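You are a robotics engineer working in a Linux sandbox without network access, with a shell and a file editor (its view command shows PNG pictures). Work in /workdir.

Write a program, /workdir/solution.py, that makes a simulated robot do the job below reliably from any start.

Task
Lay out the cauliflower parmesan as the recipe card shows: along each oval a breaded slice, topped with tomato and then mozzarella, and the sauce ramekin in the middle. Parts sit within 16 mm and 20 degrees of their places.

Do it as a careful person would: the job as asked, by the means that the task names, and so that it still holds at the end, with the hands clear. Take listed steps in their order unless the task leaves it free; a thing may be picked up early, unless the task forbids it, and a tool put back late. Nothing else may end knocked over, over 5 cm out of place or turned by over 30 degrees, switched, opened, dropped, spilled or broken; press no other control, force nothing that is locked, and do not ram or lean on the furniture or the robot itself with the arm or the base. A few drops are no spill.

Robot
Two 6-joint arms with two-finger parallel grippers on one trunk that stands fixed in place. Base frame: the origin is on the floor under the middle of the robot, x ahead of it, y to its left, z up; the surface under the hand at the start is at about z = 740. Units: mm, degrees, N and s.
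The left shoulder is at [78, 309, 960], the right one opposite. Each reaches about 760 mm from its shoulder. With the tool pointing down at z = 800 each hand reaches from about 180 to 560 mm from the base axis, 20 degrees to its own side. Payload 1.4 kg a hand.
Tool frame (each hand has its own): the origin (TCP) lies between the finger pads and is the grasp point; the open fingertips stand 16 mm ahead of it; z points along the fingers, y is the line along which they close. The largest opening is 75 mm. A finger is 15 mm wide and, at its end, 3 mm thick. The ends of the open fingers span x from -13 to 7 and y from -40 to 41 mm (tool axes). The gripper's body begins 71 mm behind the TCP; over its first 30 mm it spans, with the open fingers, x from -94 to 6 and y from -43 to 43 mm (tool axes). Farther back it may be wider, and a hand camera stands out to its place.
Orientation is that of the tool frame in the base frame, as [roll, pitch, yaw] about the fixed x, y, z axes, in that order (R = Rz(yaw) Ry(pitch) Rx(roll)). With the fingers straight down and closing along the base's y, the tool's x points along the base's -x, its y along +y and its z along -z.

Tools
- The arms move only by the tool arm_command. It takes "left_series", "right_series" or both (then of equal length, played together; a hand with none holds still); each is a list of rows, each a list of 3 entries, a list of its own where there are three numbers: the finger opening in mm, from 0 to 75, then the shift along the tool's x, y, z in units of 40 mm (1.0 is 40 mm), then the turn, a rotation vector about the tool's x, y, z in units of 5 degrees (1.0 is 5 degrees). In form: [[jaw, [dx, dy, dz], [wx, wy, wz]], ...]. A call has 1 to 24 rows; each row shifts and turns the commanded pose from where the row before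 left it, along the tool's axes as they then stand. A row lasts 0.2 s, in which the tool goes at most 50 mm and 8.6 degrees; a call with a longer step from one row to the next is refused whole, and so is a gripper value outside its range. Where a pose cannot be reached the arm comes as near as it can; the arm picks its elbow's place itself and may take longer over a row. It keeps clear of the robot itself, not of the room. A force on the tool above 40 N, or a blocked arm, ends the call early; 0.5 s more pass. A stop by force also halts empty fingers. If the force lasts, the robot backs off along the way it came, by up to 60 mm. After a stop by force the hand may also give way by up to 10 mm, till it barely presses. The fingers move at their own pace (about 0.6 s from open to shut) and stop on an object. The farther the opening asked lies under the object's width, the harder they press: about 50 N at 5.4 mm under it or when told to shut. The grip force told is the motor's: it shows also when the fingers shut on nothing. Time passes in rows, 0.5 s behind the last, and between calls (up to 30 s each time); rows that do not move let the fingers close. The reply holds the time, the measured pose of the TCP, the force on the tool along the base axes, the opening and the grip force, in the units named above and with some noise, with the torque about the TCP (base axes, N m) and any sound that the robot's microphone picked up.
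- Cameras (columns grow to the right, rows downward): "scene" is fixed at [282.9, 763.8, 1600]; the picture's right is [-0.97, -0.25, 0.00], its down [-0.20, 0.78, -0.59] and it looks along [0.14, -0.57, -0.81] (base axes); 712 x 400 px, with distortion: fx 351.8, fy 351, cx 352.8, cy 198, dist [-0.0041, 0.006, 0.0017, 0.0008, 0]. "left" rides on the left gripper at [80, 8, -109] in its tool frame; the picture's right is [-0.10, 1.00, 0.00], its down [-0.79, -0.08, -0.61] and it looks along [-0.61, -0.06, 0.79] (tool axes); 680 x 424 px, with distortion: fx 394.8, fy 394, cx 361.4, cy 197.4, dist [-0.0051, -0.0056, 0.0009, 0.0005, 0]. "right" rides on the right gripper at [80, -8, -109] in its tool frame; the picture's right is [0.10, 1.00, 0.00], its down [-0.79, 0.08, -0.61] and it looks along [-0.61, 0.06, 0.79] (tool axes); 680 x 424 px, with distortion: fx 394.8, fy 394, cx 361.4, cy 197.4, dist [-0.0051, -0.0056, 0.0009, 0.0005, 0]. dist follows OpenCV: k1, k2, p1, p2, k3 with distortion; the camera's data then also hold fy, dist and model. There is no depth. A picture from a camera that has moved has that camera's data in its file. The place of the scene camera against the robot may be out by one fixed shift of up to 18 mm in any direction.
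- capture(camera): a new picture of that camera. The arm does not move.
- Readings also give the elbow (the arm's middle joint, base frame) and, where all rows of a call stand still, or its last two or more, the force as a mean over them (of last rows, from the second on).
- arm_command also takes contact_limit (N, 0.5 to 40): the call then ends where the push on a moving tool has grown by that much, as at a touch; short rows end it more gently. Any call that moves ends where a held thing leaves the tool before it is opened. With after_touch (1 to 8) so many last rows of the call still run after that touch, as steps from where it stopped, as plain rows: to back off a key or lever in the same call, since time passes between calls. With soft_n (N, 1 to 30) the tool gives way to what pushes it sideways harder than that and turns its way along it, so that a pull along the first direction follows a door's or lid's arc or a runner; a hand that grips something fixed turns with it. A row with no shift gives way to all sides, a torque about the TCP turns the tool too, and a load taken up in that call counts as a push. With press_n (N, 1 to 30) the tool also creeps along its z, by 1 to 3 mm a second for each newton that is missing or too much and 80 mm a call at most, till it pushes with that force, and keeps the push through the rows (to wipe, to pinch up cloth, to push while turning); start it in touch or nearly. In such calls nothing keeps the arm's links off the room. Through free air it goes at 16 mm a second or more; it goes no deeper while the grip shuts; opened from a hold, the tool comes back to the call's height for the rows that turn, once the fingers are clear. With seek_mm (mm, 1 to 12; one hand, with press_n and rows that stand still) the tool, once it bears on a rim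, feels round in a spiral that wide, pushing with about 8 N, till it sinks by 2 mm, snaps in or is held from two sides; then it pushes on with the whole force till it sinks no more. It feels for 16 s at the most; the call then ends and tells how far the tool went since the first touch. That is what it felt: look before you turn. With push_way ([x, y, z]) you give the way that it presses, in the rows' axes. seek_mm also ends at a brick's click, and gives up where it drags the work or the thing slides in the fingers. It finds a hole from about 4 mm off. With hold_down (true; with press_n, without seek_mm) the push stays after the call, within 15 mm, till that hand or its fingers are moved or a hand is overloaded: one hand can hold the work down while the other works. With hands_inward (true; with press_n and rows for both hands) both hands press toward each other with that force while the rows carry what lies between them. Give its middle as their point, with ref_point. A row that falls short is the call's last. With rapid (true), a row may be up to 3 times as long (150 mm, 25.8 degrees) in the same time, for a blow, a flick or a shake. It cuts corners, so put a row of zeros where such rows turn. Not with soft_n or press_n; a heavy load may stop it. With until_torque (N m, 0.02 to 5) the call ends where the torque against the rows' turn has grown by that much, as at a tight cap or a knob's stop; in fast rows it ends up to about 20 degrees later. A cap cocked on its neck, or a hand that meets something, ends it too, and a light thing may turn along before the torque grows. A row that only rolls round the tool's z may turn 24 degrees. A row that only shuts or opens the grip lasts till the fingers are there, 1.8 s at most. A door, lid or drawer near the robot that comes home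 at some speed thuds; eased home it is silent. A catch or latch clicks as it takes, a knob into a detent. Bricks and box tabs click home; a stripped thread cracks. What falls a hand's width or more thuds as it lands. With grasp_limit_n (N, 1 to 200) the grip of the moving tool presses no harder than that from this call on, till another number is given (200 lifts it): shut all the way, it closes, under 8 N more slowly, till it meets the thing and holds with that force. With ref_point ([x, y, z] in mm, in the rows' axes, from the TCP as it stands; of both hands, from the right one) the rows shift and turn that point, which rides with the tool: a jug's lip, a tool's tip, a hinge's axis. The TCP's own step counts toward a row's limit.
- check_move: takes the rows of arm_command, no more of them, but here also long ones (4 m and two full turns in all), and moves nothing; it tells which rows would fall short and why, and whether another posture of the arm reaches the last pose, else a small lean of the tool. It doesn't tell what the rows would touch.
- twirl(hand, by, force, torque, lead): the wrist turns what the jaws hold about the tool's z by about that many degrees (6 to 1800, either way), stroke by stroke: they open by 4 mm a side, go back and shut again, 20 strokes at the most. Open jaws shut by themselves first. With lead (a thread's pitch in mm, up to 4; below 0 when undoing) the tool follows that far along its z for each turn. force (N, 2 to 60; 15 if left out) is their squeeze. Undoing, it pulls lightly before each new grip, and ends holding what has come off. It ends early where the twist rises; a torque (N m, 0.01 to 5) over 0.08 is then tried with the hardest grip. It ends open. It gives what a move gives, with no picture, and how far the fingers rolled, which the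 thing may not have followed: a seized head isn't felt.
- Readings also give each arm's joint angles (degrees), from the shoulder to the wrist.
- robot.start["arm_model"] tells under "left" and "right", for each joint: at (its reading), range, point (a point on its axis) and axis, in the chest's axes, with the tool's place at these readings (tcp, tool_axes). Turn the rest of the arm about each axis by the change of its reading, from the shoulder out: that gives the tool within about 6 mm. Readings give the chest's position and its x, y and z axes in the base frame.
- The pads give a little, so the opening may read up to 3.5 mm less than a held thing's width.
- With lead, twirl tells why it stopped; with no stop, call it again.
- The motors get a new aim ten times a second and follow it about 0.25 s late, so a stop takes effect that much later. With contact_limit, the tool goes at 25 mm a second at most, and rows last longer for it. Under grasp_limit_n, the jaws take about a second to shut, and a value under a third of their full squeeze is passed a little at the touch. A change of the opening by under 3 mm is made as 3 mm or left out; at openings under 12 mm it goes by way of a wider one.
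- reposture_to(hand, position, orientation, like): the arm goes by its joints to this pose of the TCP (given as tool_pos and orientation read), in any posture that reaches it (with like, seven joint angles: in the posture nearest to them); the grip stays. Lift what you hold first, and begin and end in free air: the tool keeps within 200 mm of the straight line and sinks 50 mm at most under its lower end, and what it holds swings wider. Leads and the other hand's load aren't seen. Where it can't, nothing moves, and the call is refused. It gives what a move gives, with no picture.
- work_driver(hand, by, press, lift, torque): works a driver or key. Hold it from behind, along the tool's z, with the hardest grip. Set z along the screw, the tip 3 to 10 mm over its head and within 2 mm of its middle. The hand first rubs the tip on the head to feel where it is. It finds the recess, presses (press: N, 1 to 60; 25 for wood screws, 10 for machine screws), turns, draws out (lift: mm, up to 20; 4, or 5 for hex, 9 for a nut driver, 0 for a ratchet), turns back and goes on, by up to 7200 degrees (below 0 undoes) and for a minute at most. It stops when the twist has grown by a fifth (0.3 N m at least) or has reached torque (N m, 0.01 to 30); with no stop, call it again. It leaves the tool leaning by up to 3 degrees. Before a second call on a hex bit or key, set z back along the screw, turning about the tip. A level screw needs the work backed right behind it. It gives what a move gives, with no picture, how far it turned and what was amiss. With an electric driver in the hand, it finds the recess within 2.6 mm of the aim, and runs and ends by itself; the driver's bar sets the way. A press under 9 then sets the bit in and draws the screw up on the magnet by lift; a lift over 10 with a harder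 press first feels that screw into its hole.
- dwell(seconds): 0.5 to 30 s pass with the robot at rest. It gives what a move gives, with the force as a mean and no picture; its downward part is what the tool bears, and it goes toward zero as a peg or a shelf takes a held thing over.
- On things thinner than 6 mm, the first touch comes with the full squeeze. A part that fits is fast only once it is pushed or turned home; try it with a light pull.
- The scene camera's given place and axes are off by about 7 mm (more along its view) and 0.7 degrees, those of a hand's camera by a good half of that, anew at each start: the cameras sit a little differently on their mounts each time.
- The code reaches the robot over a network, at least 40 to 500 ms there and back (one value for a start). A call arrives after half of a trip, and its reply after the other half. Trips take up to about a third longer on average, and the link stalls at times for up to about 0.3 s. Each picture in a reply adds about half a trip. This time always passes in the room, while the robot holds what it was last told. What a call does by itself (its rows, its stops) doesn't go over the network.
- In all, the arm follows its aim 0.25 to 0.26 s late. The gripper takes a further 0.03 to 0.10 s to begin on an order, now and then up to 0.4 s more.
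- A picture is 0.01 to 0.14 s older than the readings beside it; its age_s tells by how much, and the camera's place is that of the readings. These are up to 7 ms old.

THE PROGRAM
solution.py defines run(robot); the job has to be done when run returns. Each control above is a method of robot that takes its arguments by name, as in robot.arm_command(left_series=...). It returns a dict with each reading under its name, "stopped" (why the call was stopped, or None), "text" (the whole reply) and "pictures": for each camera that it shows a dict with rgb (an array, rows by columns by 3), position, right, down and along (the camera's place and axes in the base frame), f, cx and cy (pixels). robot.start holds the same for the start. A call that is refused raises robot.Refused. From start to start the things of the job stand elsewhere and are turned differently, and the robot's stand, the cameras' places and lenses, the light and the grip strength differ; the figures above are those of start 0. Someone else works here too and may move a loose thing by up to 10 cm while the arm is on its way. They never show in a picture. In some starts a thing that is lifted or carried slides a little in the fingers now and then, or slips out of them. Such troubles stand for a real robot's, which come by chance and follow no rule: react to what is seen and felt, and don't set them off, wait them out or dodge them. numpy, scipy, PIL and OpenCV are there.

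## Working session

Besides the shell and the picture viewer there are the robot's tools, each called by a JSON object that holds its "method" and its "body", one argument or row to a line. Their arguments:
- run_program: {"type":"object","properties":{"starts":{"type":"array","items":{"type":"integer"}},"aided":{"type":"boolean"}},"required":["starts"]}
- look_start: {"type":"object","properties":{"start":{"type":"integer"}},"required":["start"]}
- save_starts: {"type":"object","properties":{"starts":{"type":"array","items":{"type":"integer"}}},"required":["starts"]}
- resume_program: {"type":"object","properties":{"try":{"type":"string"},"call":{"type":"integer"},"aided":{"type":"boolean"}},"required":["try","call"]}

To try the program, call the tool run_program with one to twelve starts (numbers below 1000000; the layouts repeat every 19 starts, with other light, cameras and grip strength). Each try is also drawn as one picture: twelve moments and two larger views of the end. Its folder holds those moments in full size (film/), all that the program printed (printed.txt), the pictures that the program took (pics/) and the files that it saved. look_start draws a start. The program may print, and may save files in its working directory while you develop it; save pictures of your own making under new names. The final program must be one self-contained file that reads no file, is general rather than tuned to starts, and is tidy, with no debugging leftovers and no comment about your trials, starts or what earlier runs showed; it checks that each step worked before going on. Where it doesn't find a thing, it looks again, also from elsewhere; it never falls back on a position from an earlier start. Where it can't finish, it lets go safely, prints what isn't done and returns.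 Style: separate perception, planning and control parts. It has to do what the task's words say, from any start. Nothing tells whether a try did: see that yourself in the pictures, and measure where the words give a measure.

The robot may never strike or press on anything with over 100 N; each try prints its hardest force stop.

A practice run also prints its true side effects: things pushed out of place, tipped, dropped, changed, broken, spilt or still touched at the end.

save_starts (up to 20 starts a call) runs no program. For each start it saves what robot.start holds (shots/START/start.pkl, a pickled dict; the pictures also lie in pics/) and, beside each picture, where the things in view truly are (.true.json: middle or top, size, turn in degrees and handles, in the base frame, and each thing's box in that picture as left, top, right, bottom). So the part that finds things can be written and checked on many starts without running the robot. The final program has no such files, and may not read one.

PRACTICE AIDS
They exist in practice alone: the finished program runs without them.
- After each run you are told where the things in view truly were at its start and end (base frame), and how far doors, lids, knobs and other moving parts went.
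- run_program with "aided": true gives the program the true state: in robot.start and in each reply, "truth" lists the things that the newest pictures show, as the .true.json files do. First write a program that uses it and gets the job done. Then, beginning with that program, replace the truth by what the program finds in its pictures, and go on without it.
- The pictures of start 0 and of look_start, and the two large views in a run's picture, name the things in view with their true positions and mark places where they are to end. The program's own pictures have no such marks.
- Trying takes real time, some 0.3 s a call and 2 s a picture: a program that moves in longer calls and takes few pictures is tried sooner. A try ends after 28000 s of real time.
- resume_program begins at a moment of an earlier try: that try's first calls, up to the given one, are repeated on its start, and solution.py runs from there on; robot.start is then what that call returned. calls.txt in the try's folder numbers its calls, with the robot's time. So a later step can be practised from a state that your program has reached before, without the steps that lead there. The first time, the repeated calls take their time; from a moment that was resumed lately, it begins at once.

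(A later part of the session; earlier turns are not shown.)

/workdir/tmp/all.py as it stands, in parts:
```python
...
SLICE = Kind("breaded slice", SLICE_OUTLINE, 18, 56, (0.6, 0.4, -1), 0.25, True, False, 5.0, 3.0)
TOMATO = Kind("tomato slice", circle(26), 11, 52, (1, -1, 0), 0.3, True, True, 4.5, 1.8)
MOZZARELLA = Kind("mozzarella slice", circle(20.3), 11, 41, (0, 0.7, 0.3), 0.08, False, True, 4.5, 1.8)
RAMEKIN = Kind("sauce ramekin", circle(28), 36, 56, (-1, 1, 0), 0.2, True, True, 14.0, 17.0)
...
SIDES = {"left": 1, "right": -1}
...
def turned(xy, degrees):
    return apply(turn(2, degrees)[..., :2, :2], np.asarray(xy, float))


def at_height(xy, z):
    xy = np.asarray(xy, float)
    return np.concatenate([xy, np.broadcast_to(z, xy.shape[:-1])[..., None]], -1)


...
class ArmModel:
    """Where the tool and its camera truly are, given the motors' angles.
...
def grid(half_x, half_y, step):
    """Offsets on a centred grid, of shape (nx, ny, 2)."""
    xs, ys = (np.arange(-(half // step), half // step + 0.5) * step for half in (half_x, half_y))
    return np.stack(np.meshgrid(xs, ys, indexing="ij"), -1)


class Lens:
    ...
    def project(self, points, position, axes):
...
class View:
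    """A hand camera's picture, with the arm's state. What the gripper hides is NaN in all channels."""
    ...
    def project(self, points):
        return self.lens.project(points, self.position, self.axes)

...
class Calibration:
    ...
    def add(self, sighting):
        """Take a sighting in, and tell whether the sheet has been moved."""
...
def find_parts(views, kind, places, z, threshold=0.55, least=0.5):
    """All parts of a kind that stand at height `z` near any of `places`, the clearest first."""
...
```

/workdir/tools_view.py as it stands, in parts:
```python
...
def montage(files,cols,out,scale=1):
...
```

```bash
cd /workdir && cat src/p3_view.py src/p4_sheet.py
```

```text
# ======================================================================================
# Perception: pictures
# ======================================================================================

# The edge that a finger shows to its camera, as (x, outward from the opening, z) in the tool frame.
FINGER_EDGE = np.array([(6.5, 16.9, -35), (6.5, 8.1, -15), (6.5, 5.4, -3), (5.7, 2.85, 16),
                        (5.7, 0.2, 16), (-5.5, 0, 16), (-23, 0.1, -5), (-38, 1.5, -20)])
FINGER_ROOT = np.array([(-60, 2, -40), (-20, 2, -75), (6.5, 27, -75), (6.5, 25, -50)])
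PALM = np.array([(8, -62, -62), (8, 62, -62), (8, 62, -100), (8, -62, -100)])


def on_finger(points, opening, sign):
    return points * [1, sign, 1] + [0, sign * opening / 2, 0]


def sample(image, pixels):
    """Bilinear look-up at any array of (column, row); NaN outside the picture."""
    return map_coordinates(image, [pixels[..., 1], pixels[..., 0]], order=1, cval=np.nan)


def grid(half_x, half_y, step):
    """Offsets on a centred grid, of shape (nx, ny, 2)."""
    xs, ys = (np.arange(-(half // step), half // step + 0.5) * step for half in (half_x, half_y))
    return np.stack(np.meshgrid(xs, ys, indexing="ij"), -1)


class Lens:
    def __init__(self, picture):
        self.focal = np.array([picture["f"], picture.get("fy", picture["f"])])
        self.middle = np.array([picture["cx"], picture["cy"]])
        self.distortion = np.array(picture.get("dist", np.zeros(5)))

    def project(self, points, position, axes):
        local = (points - position) @ axes
        depth = np.maximum(local[..., 2], 1.0)
        x, y = local[..., 0] / depth, local[..., 1] / depth
        k1, k2, p1, p2, k3 = self.distortion
        r2 = np.minimum(x * x + y * y, 2.0)
        gain = 1 + r2 * (k1 + r2 * (k2 + r2 * k3))
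        xy = np.clip(x * y, -1, 1)
        bent = np.stack([x * gain + 2 * p1 * xy + p2 * (r2 + 2 * np.minimum(x * x, 2)),
                         y * gain + 2 * p2 * xy + p1 * (r2 + 2 * np.minimum(y * y, 2))], -1)
        return bent * self.focal + self.middle

    def normals(self, points, tangents, position, axes):
        """Pixels of the points of a curve, and the curve's unit normals in the picture."""
        pixels = self.project(points, position, axes)
        along = self.project(points + 0.2 * tangents, position, axes) - pixels
        along /= np.linalg.norm(along, axis=-1, keepdims=True) + 1e-9
        return pixels, np.stack([-along[..., 1], along[..., 0]], -1)


class View:
    """A hand camera's picture, with the arm's state. What the gripper hides is NaN in all channels."""

    def __init__(self, picture, model, drive, opening):
        self.model, self.drive, self.opening = model, drive, opening
        self.lens = Lens(picture)
        self.joints = model.joints_at(picture)
        self.rgb = np.asarray(picture["rgb"])
        self.logs = np.log(cv2.GaussianBlur(self.rgb.astype(np.float32), (0, 0), 0.9) + 8)
        self.refresh()

    def refresh(self):
        """Take over the newest calibration."""
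        self.position, self.axes = self.model.camera(self.joints, self.drive)
        hidden = np.zeros(self.rgb.shape[:2], np.uint8)
        finger = np.vstack([FINGER_EDGE, FINGER_ROOT])
        for shape in (on_finger(finger, self.opening, 1), on_finger(finger, self.opening, -1), PALM):
            corners = self.lens.project(shape, *self.model.mount())
            cv2.fillPoly(hidden, [np.round(np.clip(corners, -3000, 3000)).astype(np.int32)], 1)
        self.hidden = cv2.dilate(hidden, np.ones((9, 9), np.uint8)) > 0

    def project(self, points):
        return self.lens.project(points, self.position, self.axes)

    def channel(self, weights):
        """A mix of the logarithms of red, green and blue; a step in it is the same in sun and shade."""
        return np.where(self.hidden, np.nan, self.logs @ np.float32(weights))

    def sees(self, points):
        return sample(self.hidden.astype(np.float32), self.project(points)) < 0.5


def locate_fingers(views):
    """Where the TCP lies in the camera's frame, from the fingers' edges in views of a bright ground."""
    view = views[-1]
    bright = np.mean([v.rgb.max(2) / np.percentile(v.rgb.max(2), 90) for v in views], 0)
    bright = np.log(cv2.GaussianBlur(bright, (0, 0), 0.8) + 0.12)
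    position, axes = view.model.given_mount
    points, tangents = [], []
    for sign in (1, -1):
        corners = on_finger(FINGER_EDGE, view.opening, sign)
        for start, end, count in zip(corners, corners[1:], (6, 6, 8, 4, 4, 8, 4)):
            points += [start + (end - start) * (k + 1) / (count + 1) for k in range(count)]
            tangents += [sign * (end - start) / np.linalg.norm(end - start)] * count
    points, tangents = np.array(points), np.array(tangents)

    _, outward = view.lens.normals(points, tangents, position, axes)
    shifts = np.array(list(itertools.product(range(-12, 13), range(-12, 13), range(-12, 13, 2)))) @ axes.T
    pixels = view.lens.project(points - shifts[:, None], position, axes)
    contrast = sample(bright, pixels + 2.5 * outward) - sample(bright, pixels - 2.5 * outward)
    shift = shifts[np.tanh(contrast / 0.6).mean(1).argmax()]

    for reach in (5, 3, 3):
        pixels, outward = view.lens.normals(points, tangents, position + shift, axes)
        steps = np.arange(-reach - 1, reach + 1.01, 0.25)
        profile = np.exp(sample(bright, pixels[:, None] + steps[:, None] * outward[:, None]))
        slope = profile[:, 8:] - profile[:, :-8]
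        weight = np.clip(slope - 0.6 * slope.max(1, keepdims=True), 0, None) + 1e-9
        edges = pixels + (weight @ steps[4:-4] / weight.sum(1))[:, None] * outward

        def misfit(trial):
            return ((view.lens.project(points, position + trial, axes) - edges) * outward).sum(1)

        fit = least_squares(misfit, shift, loss="cauchy", f_scale=0.7)
        shift = fit.x
    return -axes.T @ (position + shift) if np.mean(np.abs(fit.fun) < 1) > 0.7 else None


# ======================================================================================
# Perception: the sheet's pattern, and calibration on it
# ======================================================================================

def pattern_lines(count=60):
    """Points and tangents of the lines printed on the sheet, in its own frame."""
    around = heading(np.arange(count) * 360.0 / count)
    rings = [(centre, OVAL_AXES) for centre in OVAL_CENTRES] + [((0, 0), (CIRCLE_RADIUS,) * 2)]
    points = np.vstack([centre + around * axes for centre, axes in rings])
    tangents = np.vstack([turned(around, 90) * axes for _, axes in rings])
    return points, tangents / np.linalg.norm(tangents, axis=1, keepdims=True)


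PATTERN, PATTERN_TANGENTS = pattern_lines()


@dataclass
class Sighting:
    """A camera's pose in the sheet's frame, and how firmly the picture fixes it."""
    model: ArmModel
    joints: np.ndarray
    drive: np.ndarray
    position: np.ndarray
    axes: np.ndarray
    firmness: np.ndarray
    count: int
    share: float
    stay: int = 0


def fit_pattern(view, sheet, slack, covered=None):
    """Fit the camera's pose to the printed lines, beginning where `sheet` would show them.

    `slack` is how far (mm, degrees) the camera may be from where it is thought to be.
    `covered` tells which of the pattern's points are known to be out of sight.
    """
    green = view.channel((0, 1, 0))
    to_sheet = turn(2, -sheet.yaw)
    first = to_sheet @ (view.position - at_height(sheet.xy, FLOOR_Z)), to_sheet @ view.axes
    keep = np.ones(len(PATTERN), bool) if covered is None else ~covered
    points, tangents = at_height(PATTERN[keep], 0.0), at_height(PATTERN_TANGENTS[keep], 0.0)
    change = np.zeros(6)

    def pose(trial):
        return first[0] + trial[:3], from_vector(trial[3:]) @ first[1]

    for reach, scale in ((14, 4.0), (10, 2.5), (6, 1.5), (4, 0.8), (3, 0.5)):
        pixels, normals = view.lens.normals(points, tangents, *pose(change))
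        steps = np.arange(-reach - 4, reach + 4.01, 0.5)
        profile = sample(green, pixels[:, None] + steps[:, None] * normals[:, None])
        depth = np.nan_to_num(np.minimum(profile[:, :-16], profile[:, 16:]) - profile[:, 8:-8], nan=-1.0)
        steps = steps[8:-8]
        liking = np.minimum(depth, 0.3) + 0.1 * depth - 0.1 * np.abs(steps) / reach
        best = steps[liking.argmax(1)]
        near = np.where(np.abs(steps - best[:, None]) <= 2.5, depth, -1.0)
        weight = np.clip(near - 0.5 * near.max(1, keepdims=True), 0, None) + 1e-9
        found = near.max(1) > 0.07
        if found.sum() < 20:
            return None
        lines = (pixels + (weight @ steps / weight.sum(1))[:, None] * normals)[found]

        def misfit(trial):
            return ((view.lens.project(points[found], *pose(trial)) - lines) * normals[found]).sum(1)

        for _ in range(4):
            error = misfit(change)
            slope = np.column_stack([(misfit(change + 0.01 * unit) - error) / 0.01 for unit in np.eye(6)])
            trust = 1 / (scale ** 2 + error ** 2) ** 2 * scale ** 2
            firmness = 0.3 * slope.T @ (trust[:, None] * slope)
            prior = np.diag(1 / np.repeat(slack, 3) ** 2)
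            change -= np.linalg.solve(firmness + prior, 0.3 * slope.T @ (trust * error) + prior @ change)

    count = int((np.abs(misfit(change)) < 1).sum())
    in_sight = np.isfinite(profile).all(1).sum()
    return Sighting(view.model, view.joints, view.drive, *pose(change), firmness, count, count / max(in_sight, 1))


def sheet_guesses(view, around, half, yaws, count=4):
    """The sheet's poses whose pattern best matches thin dark lines on a light ground."""
    step = 3.0
    green = np.nan_to_num(view.channel((0, 1, 0)), nan=0.0)
    ground = cv2.morphologyEx(green, cv2.MORPH_CLOSE, cv2.getStructuringElement(cv2.MORPH_ELLIPSE, (9, 9)))
    light = ground > np.percentile(green[~view.hidden], 95) - 1.1
    lines = cv2.GaussianBlur(np.clip((ground - green - 0.06) / 0.15, 0, 1) * light * ~view.hidden, (0, 0), 1.5)
    places = np.asarray(around) + grid(half + 160, half + 160, step)
    from_above = np.nan_to_num(sample(lines.astype(np.float32), view.project(at_height(places, FLOOR_Z))))
    from_above = cv2.GaussianBlur(from_above, (0, 0), 1.3) - cv2.GaussianBlur(from_above, (0, 0), 4.0)
    guesses = []
    for yaw, scale in itertools.product(yaws, (0.92, 1.0, 1.08)):
        stencil = np.zeros((121, 121), np.float32)
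        np.add.at(stencil, tuple((np.round(turned(PATTERN, yaw) * scale / step).astype(int) + 60).T), 1)
        match = cv2.filter2D(from_above, -1, stencil, borderType=cv2.BORDER_CONSTANT)
        best = np.unravel_index(match.argmax(), match.shape)
        guesses.append((match[best], Pan(SHEET_SIZE, places[best], yaw)))
    return [sheet for _, sheet in sorted(guesses, key=lambda guess: -guess[0])[:count]]


class Calibration:
    """Fits both arms' errors and the sheet's pose to all sightings of the pattern.

    The time between two moves of the sheet is a stay; each stay has a pose of its own.
    """

    NOISE = np.diag([0.7, 0.7, 0.7, 0.13, 0.13, 0.13]) ** 2
    MOVED = 30.0

    def __init__(self, models):
        self.models = list(models)
        self.sightings, self.stays, self.fingers = [], [], {}

    @property
    def sheet(self):
        return Pan(SHEET_SIZE, self.stays[-1][:2], self.stays[-1][2]) if self.stays else None

    def count(self, model):
        return sum(sighting.model is model for sighting in self.sightings)

    def add_fingers(self, model, tcp_in_camera):
        self.fingers[model] = tcp_in_camera
        self._adopt(self._solve(self.sightings, self.stays))

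    def add(self, sighting):
        """Take a sighting in, and tell whether the sheet has been moved."""
        position, axes = sighting.model.camera(sighting.joints, sighting.drive)
        yaw = to_vector(axes @ sighting.axes.T)[2] if not self.stays else self.stays[-1][2]
        spin = turn(2, -yaw) @ axes @ sighting.axes.T
        yaw += np.degrees(np.arctan2(spin[1, 0], spin[0, 0]))
        seen_at = np.r_[position[:2] - turned(sighting.position[:2], yaw), yaw]

        sightings = self.sightings + [sighting]
        sighting.stay = len(self.stays)
        fit, moved = self._solve(sightings, self.stays + [seen_at]), bool(self.stays)
        if self.stays:
            sighting.stay -= 1
            unmoved = self._solve(sightings, self.stays)
            if 2 * (unmoved.cost - fit.cost) < self.MOVED:
                fit, moved = unmoved, False
            else:
                sighting.stay += 1
        self.sightings = sightings
        self._adopt(fit)
        return moved

    def _adopt(self, fit):
        errors, stays = self._split(fit.x)
        for model, own in zip(self.models, errors):
            model.errors = own
        self.stays = list(stays)

    def _split(self, unknowns):
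        size = len(self.models) * len(ArmModel.USUAL)
        return unknowns[:size].reshape(len(self.models), -1), unknowns[size:].reshape(-1, 3)

    def _whitener(self, firmness):
        values, vectors = np.linalg.eigh(np.linalg.solve(np.eye(6) + firmness @ self.NOISE, firmness))
        return (vectors * np.sqrt(np.clip(values, 0, None))).T

    def _solve(self, sightings, stays):
        groups = []
        for model in self.models:
            rows = [(s.joints, s.drive, s.position, s.axes, self._whitener(s.firmness), s.stay)
                    for s in sightings if s.model is model]
            groups.append([np.array(column) for column in zip(*rows)])

        def misfit(unknowns):
            all_errors, poses = self._split(unknowns)
            parts = []
            for model, errors, group in zip(self.models, all_errors, groups):
                parts.append((errors - model.USUAL) / model.SPREAD)
                if model in self.fingers:
                    shift, axes = model.mount(errors)
                    parts.append((-axes.T @ shift - self.fingers[model]) / [0.3, 0.3, 0.6])
                if group:
                    joints, drive, seen_position, seen_axes, whitener, stay = group
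                    position, axes = model.camera(joints, drive, errors)
                    to_sheet = turn(2, -poses[stay, 2])
                    shift = apply(to_sheet, position - at_height(poses[stay, :2], FLOOR_Z)) - seen_position
                    spin = to_vector(to_sheet @ axes @ transposed(seen_axes))
                    parts.append(apply(whitener, np.hstack([shift, spin])).ravel())
            return np.concatenate(parts)

        begin = np.concatenate([model.errors for model in self.models] + list(stays))
        return least_squares(misfit, begin, loss="soft_l1", f_scale=3.0, max_nfev=12, ftol=1e-4, x_scale="jac")
```

```bash
cd /workdir && cat src/p5_parts.py; cat lib.py; cat t3.py; cat t1.py; cat tools_view.py; cat ctl0.py
```

```text
# ======================================================================================
# Perception: parts and trays
# ======================================================================================

def outline_normals(outline):
    along = np.roll(outline, -1, 0) - np.roll(outline, 1, 0)
    return turned(along, -90) / np.linalg.norm(along, axis=1, keepdims=True)


def edge_score(views, images, kind, xy, yaw, z, gap, every=1, least=0.5):
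    """How well parts at `xy` explain the pictures: 1 for a clear edge all round, 0 for none.

    The score fades where less than the share `least` of the outline is in sight.
    """
    normals = turned(outline_normals(kind.outline)[::every], yaw)
    points = xy[..., None, :] + turned(kind.outline[::every], yaw)
    total, count, seen = 0.0, 0.0, False
    for view, image in zip(views, images):
        to_camera = view.position[:2] - points
        near_side = ((to_camera * normals).sum(-1) > 0) & kind.shows_side
        level = np.where(near_side, z + 1.0, z + kind.height - 0.5)
        inside, outside = (sample(image, view.project(at_height(points + way * normals, level)))
                           for way in (-gap, gap))
        step = np.tanh((inside - outside) / kind.contrast)
        in_sight = np.isfinite(step)
        steepness = (view.position[2] - z) ** 2 / ((view.position[2] - z) ** 2 + (to_camera ** 2).sum(-1))
        total = total + np.where(in_sight, step * steepness, 0).sum(-1)
        count = count + (in_sight * steepness).sum(-1)
        seen = seen | in_sight
    return total / np.maximum(count, 1e-6) * np.minimum(seen.mean(-1) / least, 1)


def best_pose(views, images, kind, xy, yaws, z, half, step, gap, least):
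    places = (xy + grid(half, half, step)).reshape(-1, 2)
    scores = np.array([edge_score(views, images, kind, places, yaw, z, gap, least=least) for yaw in yaws])
    turn_index, place_index = np.unravel_index(scores.argmax(), scores.shape)
    return Thing(kind, places[place_index], wrap(yaws[turn_index]), z, float(scores.max()))


def refine(views, images, kind, xy, z, least=0.5):
    """The best pose within a few millimetres; for a slice, both ways round are tried."""
    if kind.round:
        found = best_pose(views, images, kind, xy, [0.0], z, 5, 1.0, 1.5, least)
        fine = best_pose(views, images, kind, found.xy, [0.0], z, 1.5, 0.3, 0.7, least)
        return replace(fine, score=found.score)
    rough = best_pose(views, images, kind, xy, np.arange(0, 360, 12.0), z, 6, 3.0, 4.0, least)
    ways = []
    for way in (0, 180):
        found = best_pose(views, images, kind, rough.xy, rough.yaw + way + np.arange(-12, 13, 4), z, 6, 1.5, 2.0, least)
        ways.append(best_pose(views, images, kind, found.xy, found.yaw + np.arange(-3, 4), z, 1.5, 0.5, 1.5, least))
    return max(ways, key=lambda thing: thing.score)


def top_colour(views, xy, z, radius=9.0):
    """Redness, yellowness and brightness (logarithms) of the ground round `xy` at height `z`."""
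    points = at_height(xy[..., None, :] + circle(radius, 6), z)
    values = np.concatenate([np.stack([sample(view.channel(mix), view.project(points))
                                       for mix in ((1, -1, 0), (0, 1, -1), (0, 1, 0))]) for view in views], -1)
    count = np.isfinite(values).sum(-1)
    return np.where(count > 0, np.nansum(values, -1) / np.maximum(count, 1), np.nan)


def has_colour(kind, colour):
    red, yellow, _ = colour
    if kind is MOZZARELLA:
        return (np.abs(red - 0.05) < 0.25) & (yellow < 0.55) & (yellow > -0.15)
    if kind in (SLICE, RAW_SLICE):
        return (yellow > 0.35) & (red < 0.65) & (red > -0.2)
    return red > 0.5


def find_parts(views, kind, places, z, threshold=0.55, least=0.5):
    """All parts of a kind that stand at height `z` near any of `places`, the clearest first."""
    images = [view.channel(kind.channel) for view in views]
    places = places.reshape(-1, 2)
    places = places[has_colour(kind, top_colour(views, places, z + min(kind.height, 28)))]
    if not len(places):
        return []
    yaws = [0.0] if kind.round else np.arange(0, 180, 30.0)
    scores = np.max([edge_score(views, images, kind, places, yaw, z, 3.0 if kind.round else 6.0, 2, least)
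                     for yaw in yaws], 0)
    found = []
    for _ in range(8):
        best = scores.argmax()
        if scores[best] < 0.6 * threshold:
            break
        thing = refine(views, images, kind, places[best], z, least)
        if thing.score > threshold and all(thing.distance(other) > 35 for other in found):
            found.append(thing)
        scores[np.linalg.norm(places - places[best], axis=1) < (30 if thing.score > threshold else 12)] = -1
    return sorted(found, key=lambda thing: -thing.score)


def tray_outline():
    half_x, half_y = np.array(TRAY_SIZE) / 2
    xs, ys = np.linspace(20 - half_x, half_x - 20, 14), np.linspace(20 - half_y, half_y - 20, 10)
    return np.array([(half_x, y) for y in ys] + [(x, half_y) for x in xs[::-1]]
                    + [(-half_x, y) for y in ys[::-1]] + [(x, -half_y) for x in xs])


TRAY = Kind("tray", tray_outline(), RIM_Z - TABLE_Z, 0, (-1, 0, 1), 0.25, False, False, 0, 0)


def find_tray(views, around):
    """The pale tray on the wooden table whose middle is near `around`."""
    images = [view.channel(TRAY.channel) for view in views]
    found = best_pose(views, images, TRAY, around, np.arange(-90, 90, 6.0), TABLE_Z, 84, 14.0, 14.0, 0.6)
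    for half, step, spin in ((15, 5.0, 2.0), (4.5, 1.5, 0.6)):
        found = best_pose(views, images, TRAY, found.xy, found.yaw + spin * np.arange(-3, 4), TABLE_Z,
                          half, step, step + 1.5, 0.6)
    return Pan(TRAY_SIZE, found.xy, found.yaw) if found.score > 0.45 else None

import glob,pickle,sys,time
src=''.join(open(f).read() for f in sorted(glob.glob('/workdir/src/p*.py')))
open('/workdir/tmp/all.py','w').write(src)
exec(compile(src,'/workdir/tmp/all.py','exec'))
np.set_printoptions(precision=2,suppress=True,linewidth=190)
from lib import *
W0=np.array([0.35,1.5,0.9,1.15,1.1,0.8])
E=pickle.load(open('tmp/err006.pkl','rb'))
OFF=[]
for st in (1,3,9):
    start=pickle.load(open(f'shots/{st}/start.pkl','rb')); L=pickle.load(open(f'runs/006_start{st}/log.pkl','rb'))
    M={h:ArmModel(h,start) for h in SIDES}
    for m,e in zip(M.values(),E[st]): m.errors=e
    V=[View(l['pic'],M[l['hand']],np.clip((l['c']-l['a'])/W0,-1,1),l['w']) for l in L]
    TT=list({(t['name'],tuple(t['centre'])):t for l in L for t in l['truth']}.values())
    for views,tray,kinds in ((V[22:28],'cauliflower tray',(SLICE,RAMEKIN)),(V[28:34],'topping tray',(TOMATO,MOZZARELLA))):
        tr=[t for t in TT if t['name']==tray][0]; c=np.array(tr['centre'][:2])
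        t0=time.time(); p=find_tray(views,c+(30,-40)); print(st,tray,p and (p.xy-c,wrap(p.yaw-tr['yaw']-90,180)),'%.1fs'%(time.time()-t0))
        for k in kinds:
            t0=time.time(); F=find_parts(views,k,c+grid(220,180,4),744); print(' ',k.name,'%.1fs'%(time.time()-t0))
            for f in F:
                t=min([t for t in TT if 'tray' not in t['name']],key=lambda t:np.linalg.norm(f.xy-t['centre'][:2]))
                S=[(v,find_parts([v],k,f.xy+grid(12,12,4),744,least=.8)) for v in views]
                if st==3 or not k.round: print('    ',t['name'][:5],f.xy-t['centre'][:2],'' if k.round else wrap(f.yaw-t['yaw']).round(),'%.2f'%f.score,top_colour(views,f.xy,f.top),np.std([s[0].xy for v,s in S if s],0),[round(s[0].score,2) for v,s in S if s],[] if k.round else [int(wrap(s[0].yaw-t['yaw'])) for v,s in S if s])
                if t['name'].startswith('breaded'):
                    for v,s in S:
                        if s and abs(wrap(s[0].yaw-t['yaw']))<20:
                            g=s[0]; im=v.channel(k.channel); n=turned(outline_normals(k.outline),g.yaw); P=g.xy+turned(k.outline,g.yaw)
                            to=v.position[:2]-P; cs=(to*n).sum(1)/np.linalg.norm(to,axis=1); lev=np.where(cs>0,745,761.5); d=np.arange(-6,6.1,.25)
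                            pr=sample(im,v.project(at_height(P[:,None]+d[:,None]*n[:,None],lev[:,None]))); gr=pr[:,:-8]-pr[:,8:]
                            o=np.where(np.isfinite(gr).all(1),d[4:-4][np.nan_to_num(gr).argmax(1)],np.nan); OFF.append((o,cs*np.linalg.norm(to,axis=1)/(v.position[2]-750),wrap(g.yaw-t['yaw']-M['left'].errors[0]+{1:.17,3:-.75,9:.05}[st])))
o=np.array([x[0] for x in OFF]); cs=np.array([x[1] for x in OFF]); print(len(o),np.nanmedian(o,0),np.mean([x[2] for x in OFF]))
for lo,hi in ((-3,-1),(-1,-.5),(-.5,-.2),(-.2,.2),(.2,.5),(.5,1),(1,3)): print(lo,hi,np.nanmean((o-np.nanmedian(o,0))[(cs>lo)&(cs<hi)]).round(2))
new=SLICE_OUTLINE+np.nanmedian(o,0)[:,None]*outline_normals(SLICE_OUTLINE); print(new.min(0),new.max(0)); pickle.dump(new,open('tmp/outl.pkl','wb'))
from lib import *
W0=np.array([0.35,1.5,0.9,1.15,1.1,0.8])
out={}
for st in (1,3,9):
    start=pickle.load(open(f'shots/{st}/start.pkl','rb')); L=pickle.load(open(f'runs/006_start{st}/log.pkl','rb'))
    M={h:ArmModel(h,start) for h in SIDES}; cal=Calibration(M.values())
    V=[View(l['pic'],M[l['hand']],np.clip((l['c']-l['a'])/W0,-1,1),l['w']) for l in L]
    t0=time.time()
    for k,(l,v) in enumerate(zip(L,V)):
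        if 22<=k<44: continue
        v.refresh()
        G=[cal.sheet] if cal.count(v.model)>1 else sheet_guesses(v,(430,170),220,np.arange(-135,45,4.))
        S=[s for s in (fit_pattern(v,g,(15,3)) for g in G) if s]
        if not S: print(k,'none'); continue
        s=max(S,key=lambda s:s.count)
        if s.share<.7 or s.count<50: print(k,'weak',s.count,s.share); continue
        if cal.add(s): print(k,'moved')
    print(st,time.time()-t0,cal.stays,L[0]['truth'][0]['centre'],L[0]['truth'][0]['yaw'],min(s.share for s in cal.sightings))
    for h,m in M.items():
        f=locate_fingers([v for v,l in zip(V,L) if l['hand']==h and l['w']>70][-8:]); sh,ax=m.mount()
        print(h,m.errors,'finger-BA (tool axes)',ax@(f+ax.T@sh))
    for h,m in M.items(): cal.add_fingers(m,locate_fingers([v for v,l in zip(V,L) if l['hand']==h and l['w']>70][-8:]))
    print(cal.stays)
    out[st]=[m.errors for m in M.values()]
pickle.dump(out,open('tmp/err006.pkl','wb'))
import cv2,numpy as np,sys
def montage(files,cols,out,scale=1):
    ims=[cv2.imread(f) if isinstance(f,str) else f for f in files]
    h=max(i.shape[0] for i in ims); w=max(i.shape[1] for i in ims)
    rows=(len(ims)+cols-1)//cols
    M=np.zeros((rows*h,cols*w,3),np.uint8)
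    for k,i in enumerate(ims):
        M[k//cols*h:k//cols*h+i.shape[0],k%cols*w:k%cols*w+i.shape[1]]=i
    if scale!=1: M=cv2.resize(M,None,fx=scale,fy=scale,interpolation=cv2.INTER_AREA if scale<1 else cv2.INTER_CUBIC)
    cv2.imwrite(out,M)
W0=np.array([0.35,1.5,0.9,1.15,1.1,0.8])
class A:
    def __init__(s,robot,hand):
        s.robot=robot; s.hand=hand; s.side=1 if hand=='left' else -1; s.jaw=75
        s.read(robot.start); p,R=fk(s.a,s.side)
        s.read(robot.reposture_to(hand=hand,position=p.tolist(),orientation=rpy(R))); s.c=ik(p,R,s.side)
    def read(s,r):
        s.r=r; s.a=canon(r[s.hand+'_joint angles'],s.side); s.p=np.array(r[s.hand+'_tool_pos'])
    def send(s,cs,rest=2,**kw):
        rows=[];pa,Ra=fk(s.c,s.side)
        for c in cs:
            pb,Rb=fk(c,s.side); rows.append(rows_to(pa,Ra,pb,Rb,s.jaw)); pa,Ra=pb,Rb
        rows+=[[s.jaw,[0,0,0],[0,0,0]]]*rest
        for i in range(0,len(rows),24):
            s.read(s.robot.arm_command(**{s.hand+'_series':rows[i:i+24]},**kw))
        if len(cs): s.c=np.array(cs[-1])
    def goto(s,a,it=1):
        for k in range(it):
            d=a-s.a
            c=np.where(abs(d)>0.1,a+W0*np.sign(d),s.c)
            n=1
            while True:
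                cs=[s.c+(c-s.c)*j/n for j in range(n+1)]; P=[fk(x,s.side) for x in cs]
                if all(np.linalg.norm(P[j][0]-P[j+1][0])<35 and Rot.from_matrix(P[j][1].T@P[j+1][1]).magnitude()<np.radians(7) for j in range(n)): break
                n+=1
            s.send(cs[1:])
```

```bash
cd /workdir && cat > t4.py <<'EOF'
from lib import *
from tools_view import montage
W0=np.array([0.35,1.5,0.9,1.15,1.1,0.8])
E=pickle.load(open('tmp/err006.pkl','rb'))
ims=[]
for st in (1,3,9):
    start=pickle.load(open(f'shots/{st}/start.pkl','rb')); L=pickle.load(open(f'runs/006_start{st}/log.pkl','rb'))
    M={h:ArmModel(h,start) for h in SIDES}
    for m,e in zip(M.values(),E[st]): m.errors=e
    print(st,E[st])
    V=[View(l['pic'],M[l['hand']],np.clip((l['c']-l['a'])/W0,-1,1),l['w']) for l in L]
    TT=list({(t['name'],tuple(t['centre'])):t for l in L for t in l['truth']}.values())
    for k in (23,29,32):
        v=V[k]; im=v.rgb[...,::-1].copy()
        for t in TT:
            kd={'tomat':TOMATO,'mozza':MOZZARELLA,'sauce':RAMEKIN,'bread':SLICE}.get(t['name'][:5])
            if kd is None: continue
            P=v.project(at_height(np.array(t['centre'][:2])+turned(kd.outline,t['yaw']),744+kd.height))
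            cv2.polylines(im,[np.round(P*8).astype(np.int32)],True,(255,0,0),1,cv2.LINE_AA,3)
        ims.append(im)
montage(ims,3,'tmp/a.png')
EOF
python t4.py
```

```text
1 [array([ 0.49, -0.06, -0.32,  0.95,  0.48,  0.26,  1.33,  1.3 ,  0.66, -0.27, -0.03, -0.35,  0.2 ,  0.21,  1.65,  0.05]), array([ 0.97,  0.05, -0.63, -0.75, -1.15,  4.56,  0.75,  3.44, -5.11, -0.27,  0.16, -0.12,  0.5 ,  0.13,  1.13,  0.37])]
3 [array([-1.37, -0.53,  0.29, -0.98,  2.  ,  1.53,  0.88,  3.26,  2.49, -0.5 , -0.24, -0.35,  0.25,  0.11,  1.61,  0.21]), array([-1.28,  0.17, -0.11,  1.97,  0.26, -0.73, -4.94,  2.47,  4.33,  0.55,  0.12,  0.08,  0.27,  0.12,  1.16,  0.55])]
9 [array([-1.2 , -0.31,  0.06, -1.61, -0.69, -1.89, -1.03,  1.13,  1.56, -0.11, -0.42,  0.21,  0.12,  0.18,  1.44,  0.35]), array([-0.73,  0.33, -0.25,  2.84, -2.86, -0.56, -2.88, -2.32,  6.69,  0.15, -0.14, -0.18, -0.  ,  0.19,  0.8 ,  0.45])]
```

View /workdir/tmp/a.png

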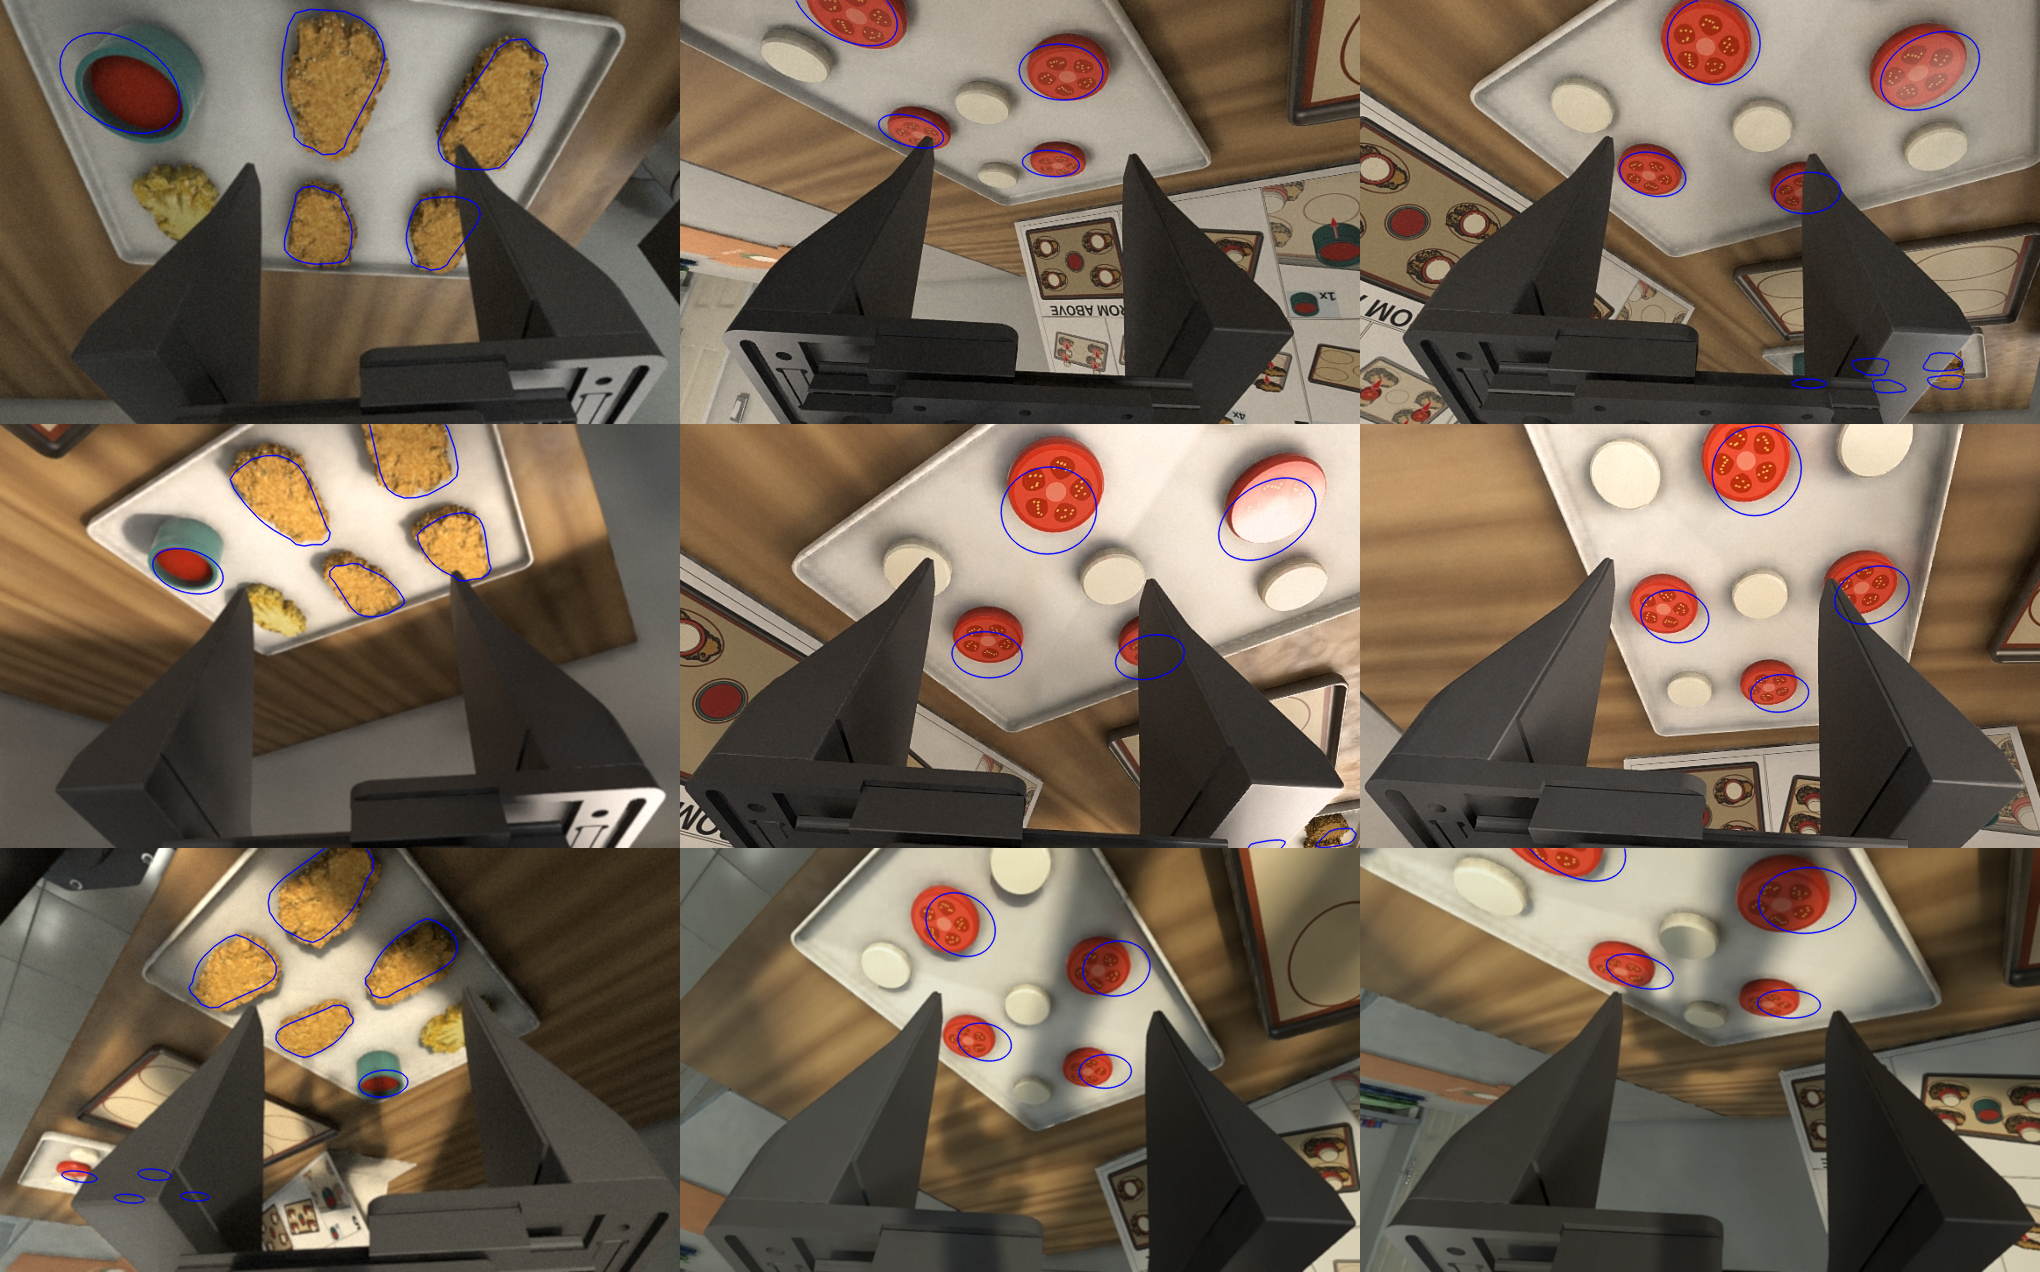

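```bash
cd /workdir && python - <<'EOF'
import json,glob,collections
S=collections.defaultdict(set)
for f in glob.glob('shots/*/pics/*.true.json')+glob.glob('shots/*/*.true.json'):
    d=json.load(open(f))
    T=d if isinstance(d,list) else d.get('things',d)
    for t in T:
        S[t['name']].add(tuple(t.get('size',())))
for k,v in S.items(): print(k,len(v),sorted(v)[:6])
EOF
cat > t5.py <<'EOF'
from lib import *
W0=np.array([0.35,1.5,0.9,1.15,1.1,0.8])
E=pickle.load(open('tmp/err006.pkl','rb'))
for st in (1,3,9):
    start=pickle.load(open(f'shots/{st}/start.pkl','rb')); L=pickle.load(open(f'runs/006_start{st}/log.pkl','rb'))
    M={h:ArmModel(h,start) for h in SIDES}
    for m,e in zip(M.values(),E[st]): m.errors=e
    V=[View(l['pic'],M[l['hand']],np.clip((l['c']-l['a'])/W0,-1,1),l['w']) for l in L]
    TT=list({(t['name'],tuple(t['centre'])):t for l in L for t in l['truth']}.values())
    print(st,[t['name'] for t in TT])
    for t in TT:
        if not t['name'].startswith('tomato'): continue
        c=np.array(t['centre'][:2]); out=[]
        for v in V[28:44]:
            s=find_parts([v],TOMATO,c+grid(24,24,4),744,least=.8)
            out.append(np.r_[s[0].xy-c,s[0].score] if s else [np.nan]*3)
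        out=np.array(out); print(c); print(out.T)
EOF
python t5.py
```

```text
lined baking sheet 1 [(304.0, 224.0, 14.0)]
breaded cauliflower slice 1 [(92.0, 58.0, 18.0)]
tomato slice 1 [(52.0, 52.0, 11.0)]
vegan mozzarella slice 1 [(41.0, 41.0, 11.0)]
sauce ramekin 1 [(56.0, 56.0, 36.0)]
cauliflower tray 1 [(240.0, 330.0, 14.0)]
topping tray 1 [(240.0, 330.0, 14.0)]
unbreaded cauliflower slice 1 [(88.0, 55.0, 16.0)]
1 ['lined baking sheet', 'breaded cauliflower slice', 'tomato slice', 'vegan mozzarella slice', 'breaded cauliflower slice', 'tomato slice', 'vegan mozzarella slice', 'breaded cauliflower slice', 'tomato slice', 'vegan mozzarella slice', 'breaded cauliflower slice', 'tomato slice', 'vegan mozzarella slice', 'sauce ramekin', 'topping tray', 'cauliflower tray', 'unbreaded cauliflower slice', 'recipe card']
[ 247. -163.]
[[ 4.4   4.1    nan   nan  4.7    nan  5.3    nan   nan  6.6    nan   nan   nan  4.7    nan   nan]
 [-2.5   1.9    nan   nan -2.1    nan -0.7    nan   nan  1.2    nan   nan   nan -0.4    nan   nan]
 [ 0.78  0.68   nan   nan  0.84   nan  0.93   nan   nan  0.79   nan   nan   nan  0.91   nan   nan]]
[345. -87.]
[[ 2.6   4.    1.1   5.     nan  1.9    nan  2.7  -0.5    nan  0.    2.6   2.5    nan  0.3   2.9 ]
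 [-3.5   2.7  -5.7   0.6    nan -1.1    nan  0.7  -9.     nan  2.   -3.7  -1.     nan -4.   -6.7 ]
 [ 0.79  0.92  0.78  0.91   nan  0.91   nan  0.86  0.72   nan  0.71  0.64  0.86   nan  0.88  0.71]]
[ 350. -233.]
[[ 4.3   6.3   4.3   6.6   4.    2.4   5.3    nan  3.3    nan   nan  2.7   4.6    nan  2.6   2.1 ]
 [-1.1   1.7  -2.1   1.   -2.   -0.3   1.     nan -4.5    nan   nan -1.    1.     nan -2.   -5.9 ]
 [ 0.91  0.88  0.87  0.93  0.91  0.71  0.94   nan  0.84   nan   nan  0.98  0.9    nan  0.93  0.9 ]]
[ 447. -157.]
[[  nan  5.9   4.9   6.3   4.9   2.6   4.3   3.9   1.6   4.6   3.5   1.9    nan  4.3   1.5   1.9 ]
 [  nan  4.3  -4.6   2.3  -1.9  -0.3   3.2   3.   -5.5   2.7   4.3   0.     nan  1.7  -1.   -3.8 ]
 [  nan  0.81  0.74  0.89  0.82  0.74  0.87  0.84  0.75  0.86  0.75  0.83   nan  0.88  0.83  0.79]]
3 ['lined baking sheet', 'breaded cauliflower slice', 'tomato slice', 'vegan mozzarella slice', 'breaded cauliflower slice', 'tomato slice', 'vegan mozzarella slice', 'breaded cauliflower slice', 'tomato slice', 'vegan mozzarella slice', 'breaded cauliflower slice', 'tomato slice', 'vegan mozzarella slice', 'sauce ramekin', 'topping tray', 'cauliflower tray', 'recipe card', 'unbreaded cauliflower slice']
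[ 340. -264.]
[[-7.6    nan -7.6    nan -9.     nan   nan   nan -7.3  -8.   -8.4    nan -6.5    nan   nan -9.6 ]
 [-5.4    nan -3.7    nan -5.3    nan   nan   nan -3.4  -6.   -4.6    nan -2.8    nan   nan -4.7 ]
 [ 0.82   nan  0.76   nan  0.87   nan   nan   nan  0.9   0.87  0.91   nan  0.89   nan   nan  0.56]]
[ 439. -189.]
[[   nan    nan  -5.7   -7.    -7.1   -7.4   -7.1   -8.3   -7.6     nan  -8.   -10.9     nan -10.3   -7.3  -10.2 ]
 [   nan    nan  -6.3  -12.7   -8.6   -7.4  -11.7   -7.4   -3.7     nan  -6.3  -12.7     nan  -5.   -10.7   -8.3 ]
 [   nan    nan   0.95   0.7    0.72   0.91   0.81   0.9    0.56    nan   0.9    0.78    nan   0.68   0.67   0.89]]
[ 441. -335.]
[[ -9.    -9.4   -7.7  -10.7   -9.    -9.3  -11.9  -11.    -8.3   -9.3  -11.5  -11.3     nan    nan -11.    -9.5 ]
 [ -7.7   -8.4   -8.3   -8.5   -7.    -7.   -11.2   -7.    -6.6   -8.    -6.3   -9.5     nan    nan  -8.3   -6.4 ]
 [  0.93   0.9    0.86   0.84   0.93   0.92   0.88   0.77   0.92   0.93   0.58   0.82    nan    nan   0.98   0.78]]
[ 540. -260.]
[[ -8.7   -9.1   -6.4  -10.5   -9.1   -8.8  -10.4   -8.8   -8.    -9.3   -9.1  -11.1   -8.8   -9.7  -10.1     nan]
 [ -9.5  -11.4   -9.   -13.5   -8.7   -9.3  -11.5   -9.9   -7.6   -9.5   -7.6  -13.5   -7.3   -5.7  -10.7     nan]
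 [  0.84   0.82   0.87   0.75   0.85   0.85   0.81   0.81   0.91   0.78   0.87   0.76   0.88   0.69   0.87    nan]]
9 ['lined baking sheet', 'breaded cauliflower slice', 'tomato slice', 'vegan mozzarella slice', 'breaded cauliflower slice', 'tomato slice', 'vegan mozzarella slice', 'breaded cauliflower slice', 'tomato slice', 'vegan mozzarella slice', 'breaded cauliflower slice', 'tomato slice', 'vegan mozzarella slice', 'sauce ramekin', 'topping tray', 'cauliflower tray', 'recipe card', 'unbreaded cauliflower slice']
[ 337. -153.]
[[-9.3  -8.7  -6.3  -6.     nan   nan -9.6    nan -6.7    nan -6.4  -8.7    nan -7.4    nan   nan]
 [-7.3  -9.3  -8.7  -9.     nan   nan -9.3    nan -8.     nan -8.4  -9.3    nan -7.7    nan   nan]
 [ 0.62  0.95  0.9   0.87   nan   nan  0.81   nan  0.89   nan  0.92  0.94   nan  0.72   nan   nan]]
[436. -78.]
[[ -5.8   -7.7   -5.    -4.4   -6.    -4.6   -7.3   -6.7   -6.7   -6.4   -5.3   -7.6   -3.      nan  -8.6   -6.7 ]
 [-11.3  -12.3  -11.4  -12.7  -11.7  -11.   -12.6  -12.   -10.6  -12.6  -11.7  -10.7  -12.      nan -10.7  -13.6 ]
 [  0.84   0.88   0.87   0.87   0.92   0.83   0.88   0.88   0.62   0.9    0.87   0.85   0.66    nan   0.59   0.89]]
[ 438. -224.]
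[[ -9.   -11.6   -8.3   -8.3   -9.    -8.    -8.8   -9.4   -8.3  -10.3   -8.      nan  -8.   -10.   -11.3  -10.3 ]
 [-11.6  -13.2  -12.   -12.6  -13.6  -11.4  -11.4  -11.3  -11.7  -12.   -11.7     nan -12.   -12.3  -12.5  -12.7 ]
 [  0.84   0.86   0.94   0.91   0.89   0.9    0.8    0.93   0.93   0.87   0.95    nan   0.87   0.91   0.82   0.99]]
[ 537. -149.]
[[ -7.4   -8.8     nan  -7.9   -7.7   -4.4     nan  -8.1   -5.1   -8.      nan  -9.    -6.1   -8.3   -8.7     nan]
 [-14.9  -15.3     nan -13.8  -15.3  -15.7     nan -14.4  -15.6  -13.7     nan -15.3  -15.1  -15.   -13.7     nan]
 [  0.74   0.81    nan   0.56   0.83   0.74    nan   0.85   0.87   0.63    nan   0.9    0.79   0.94   0.74    nan]]
```

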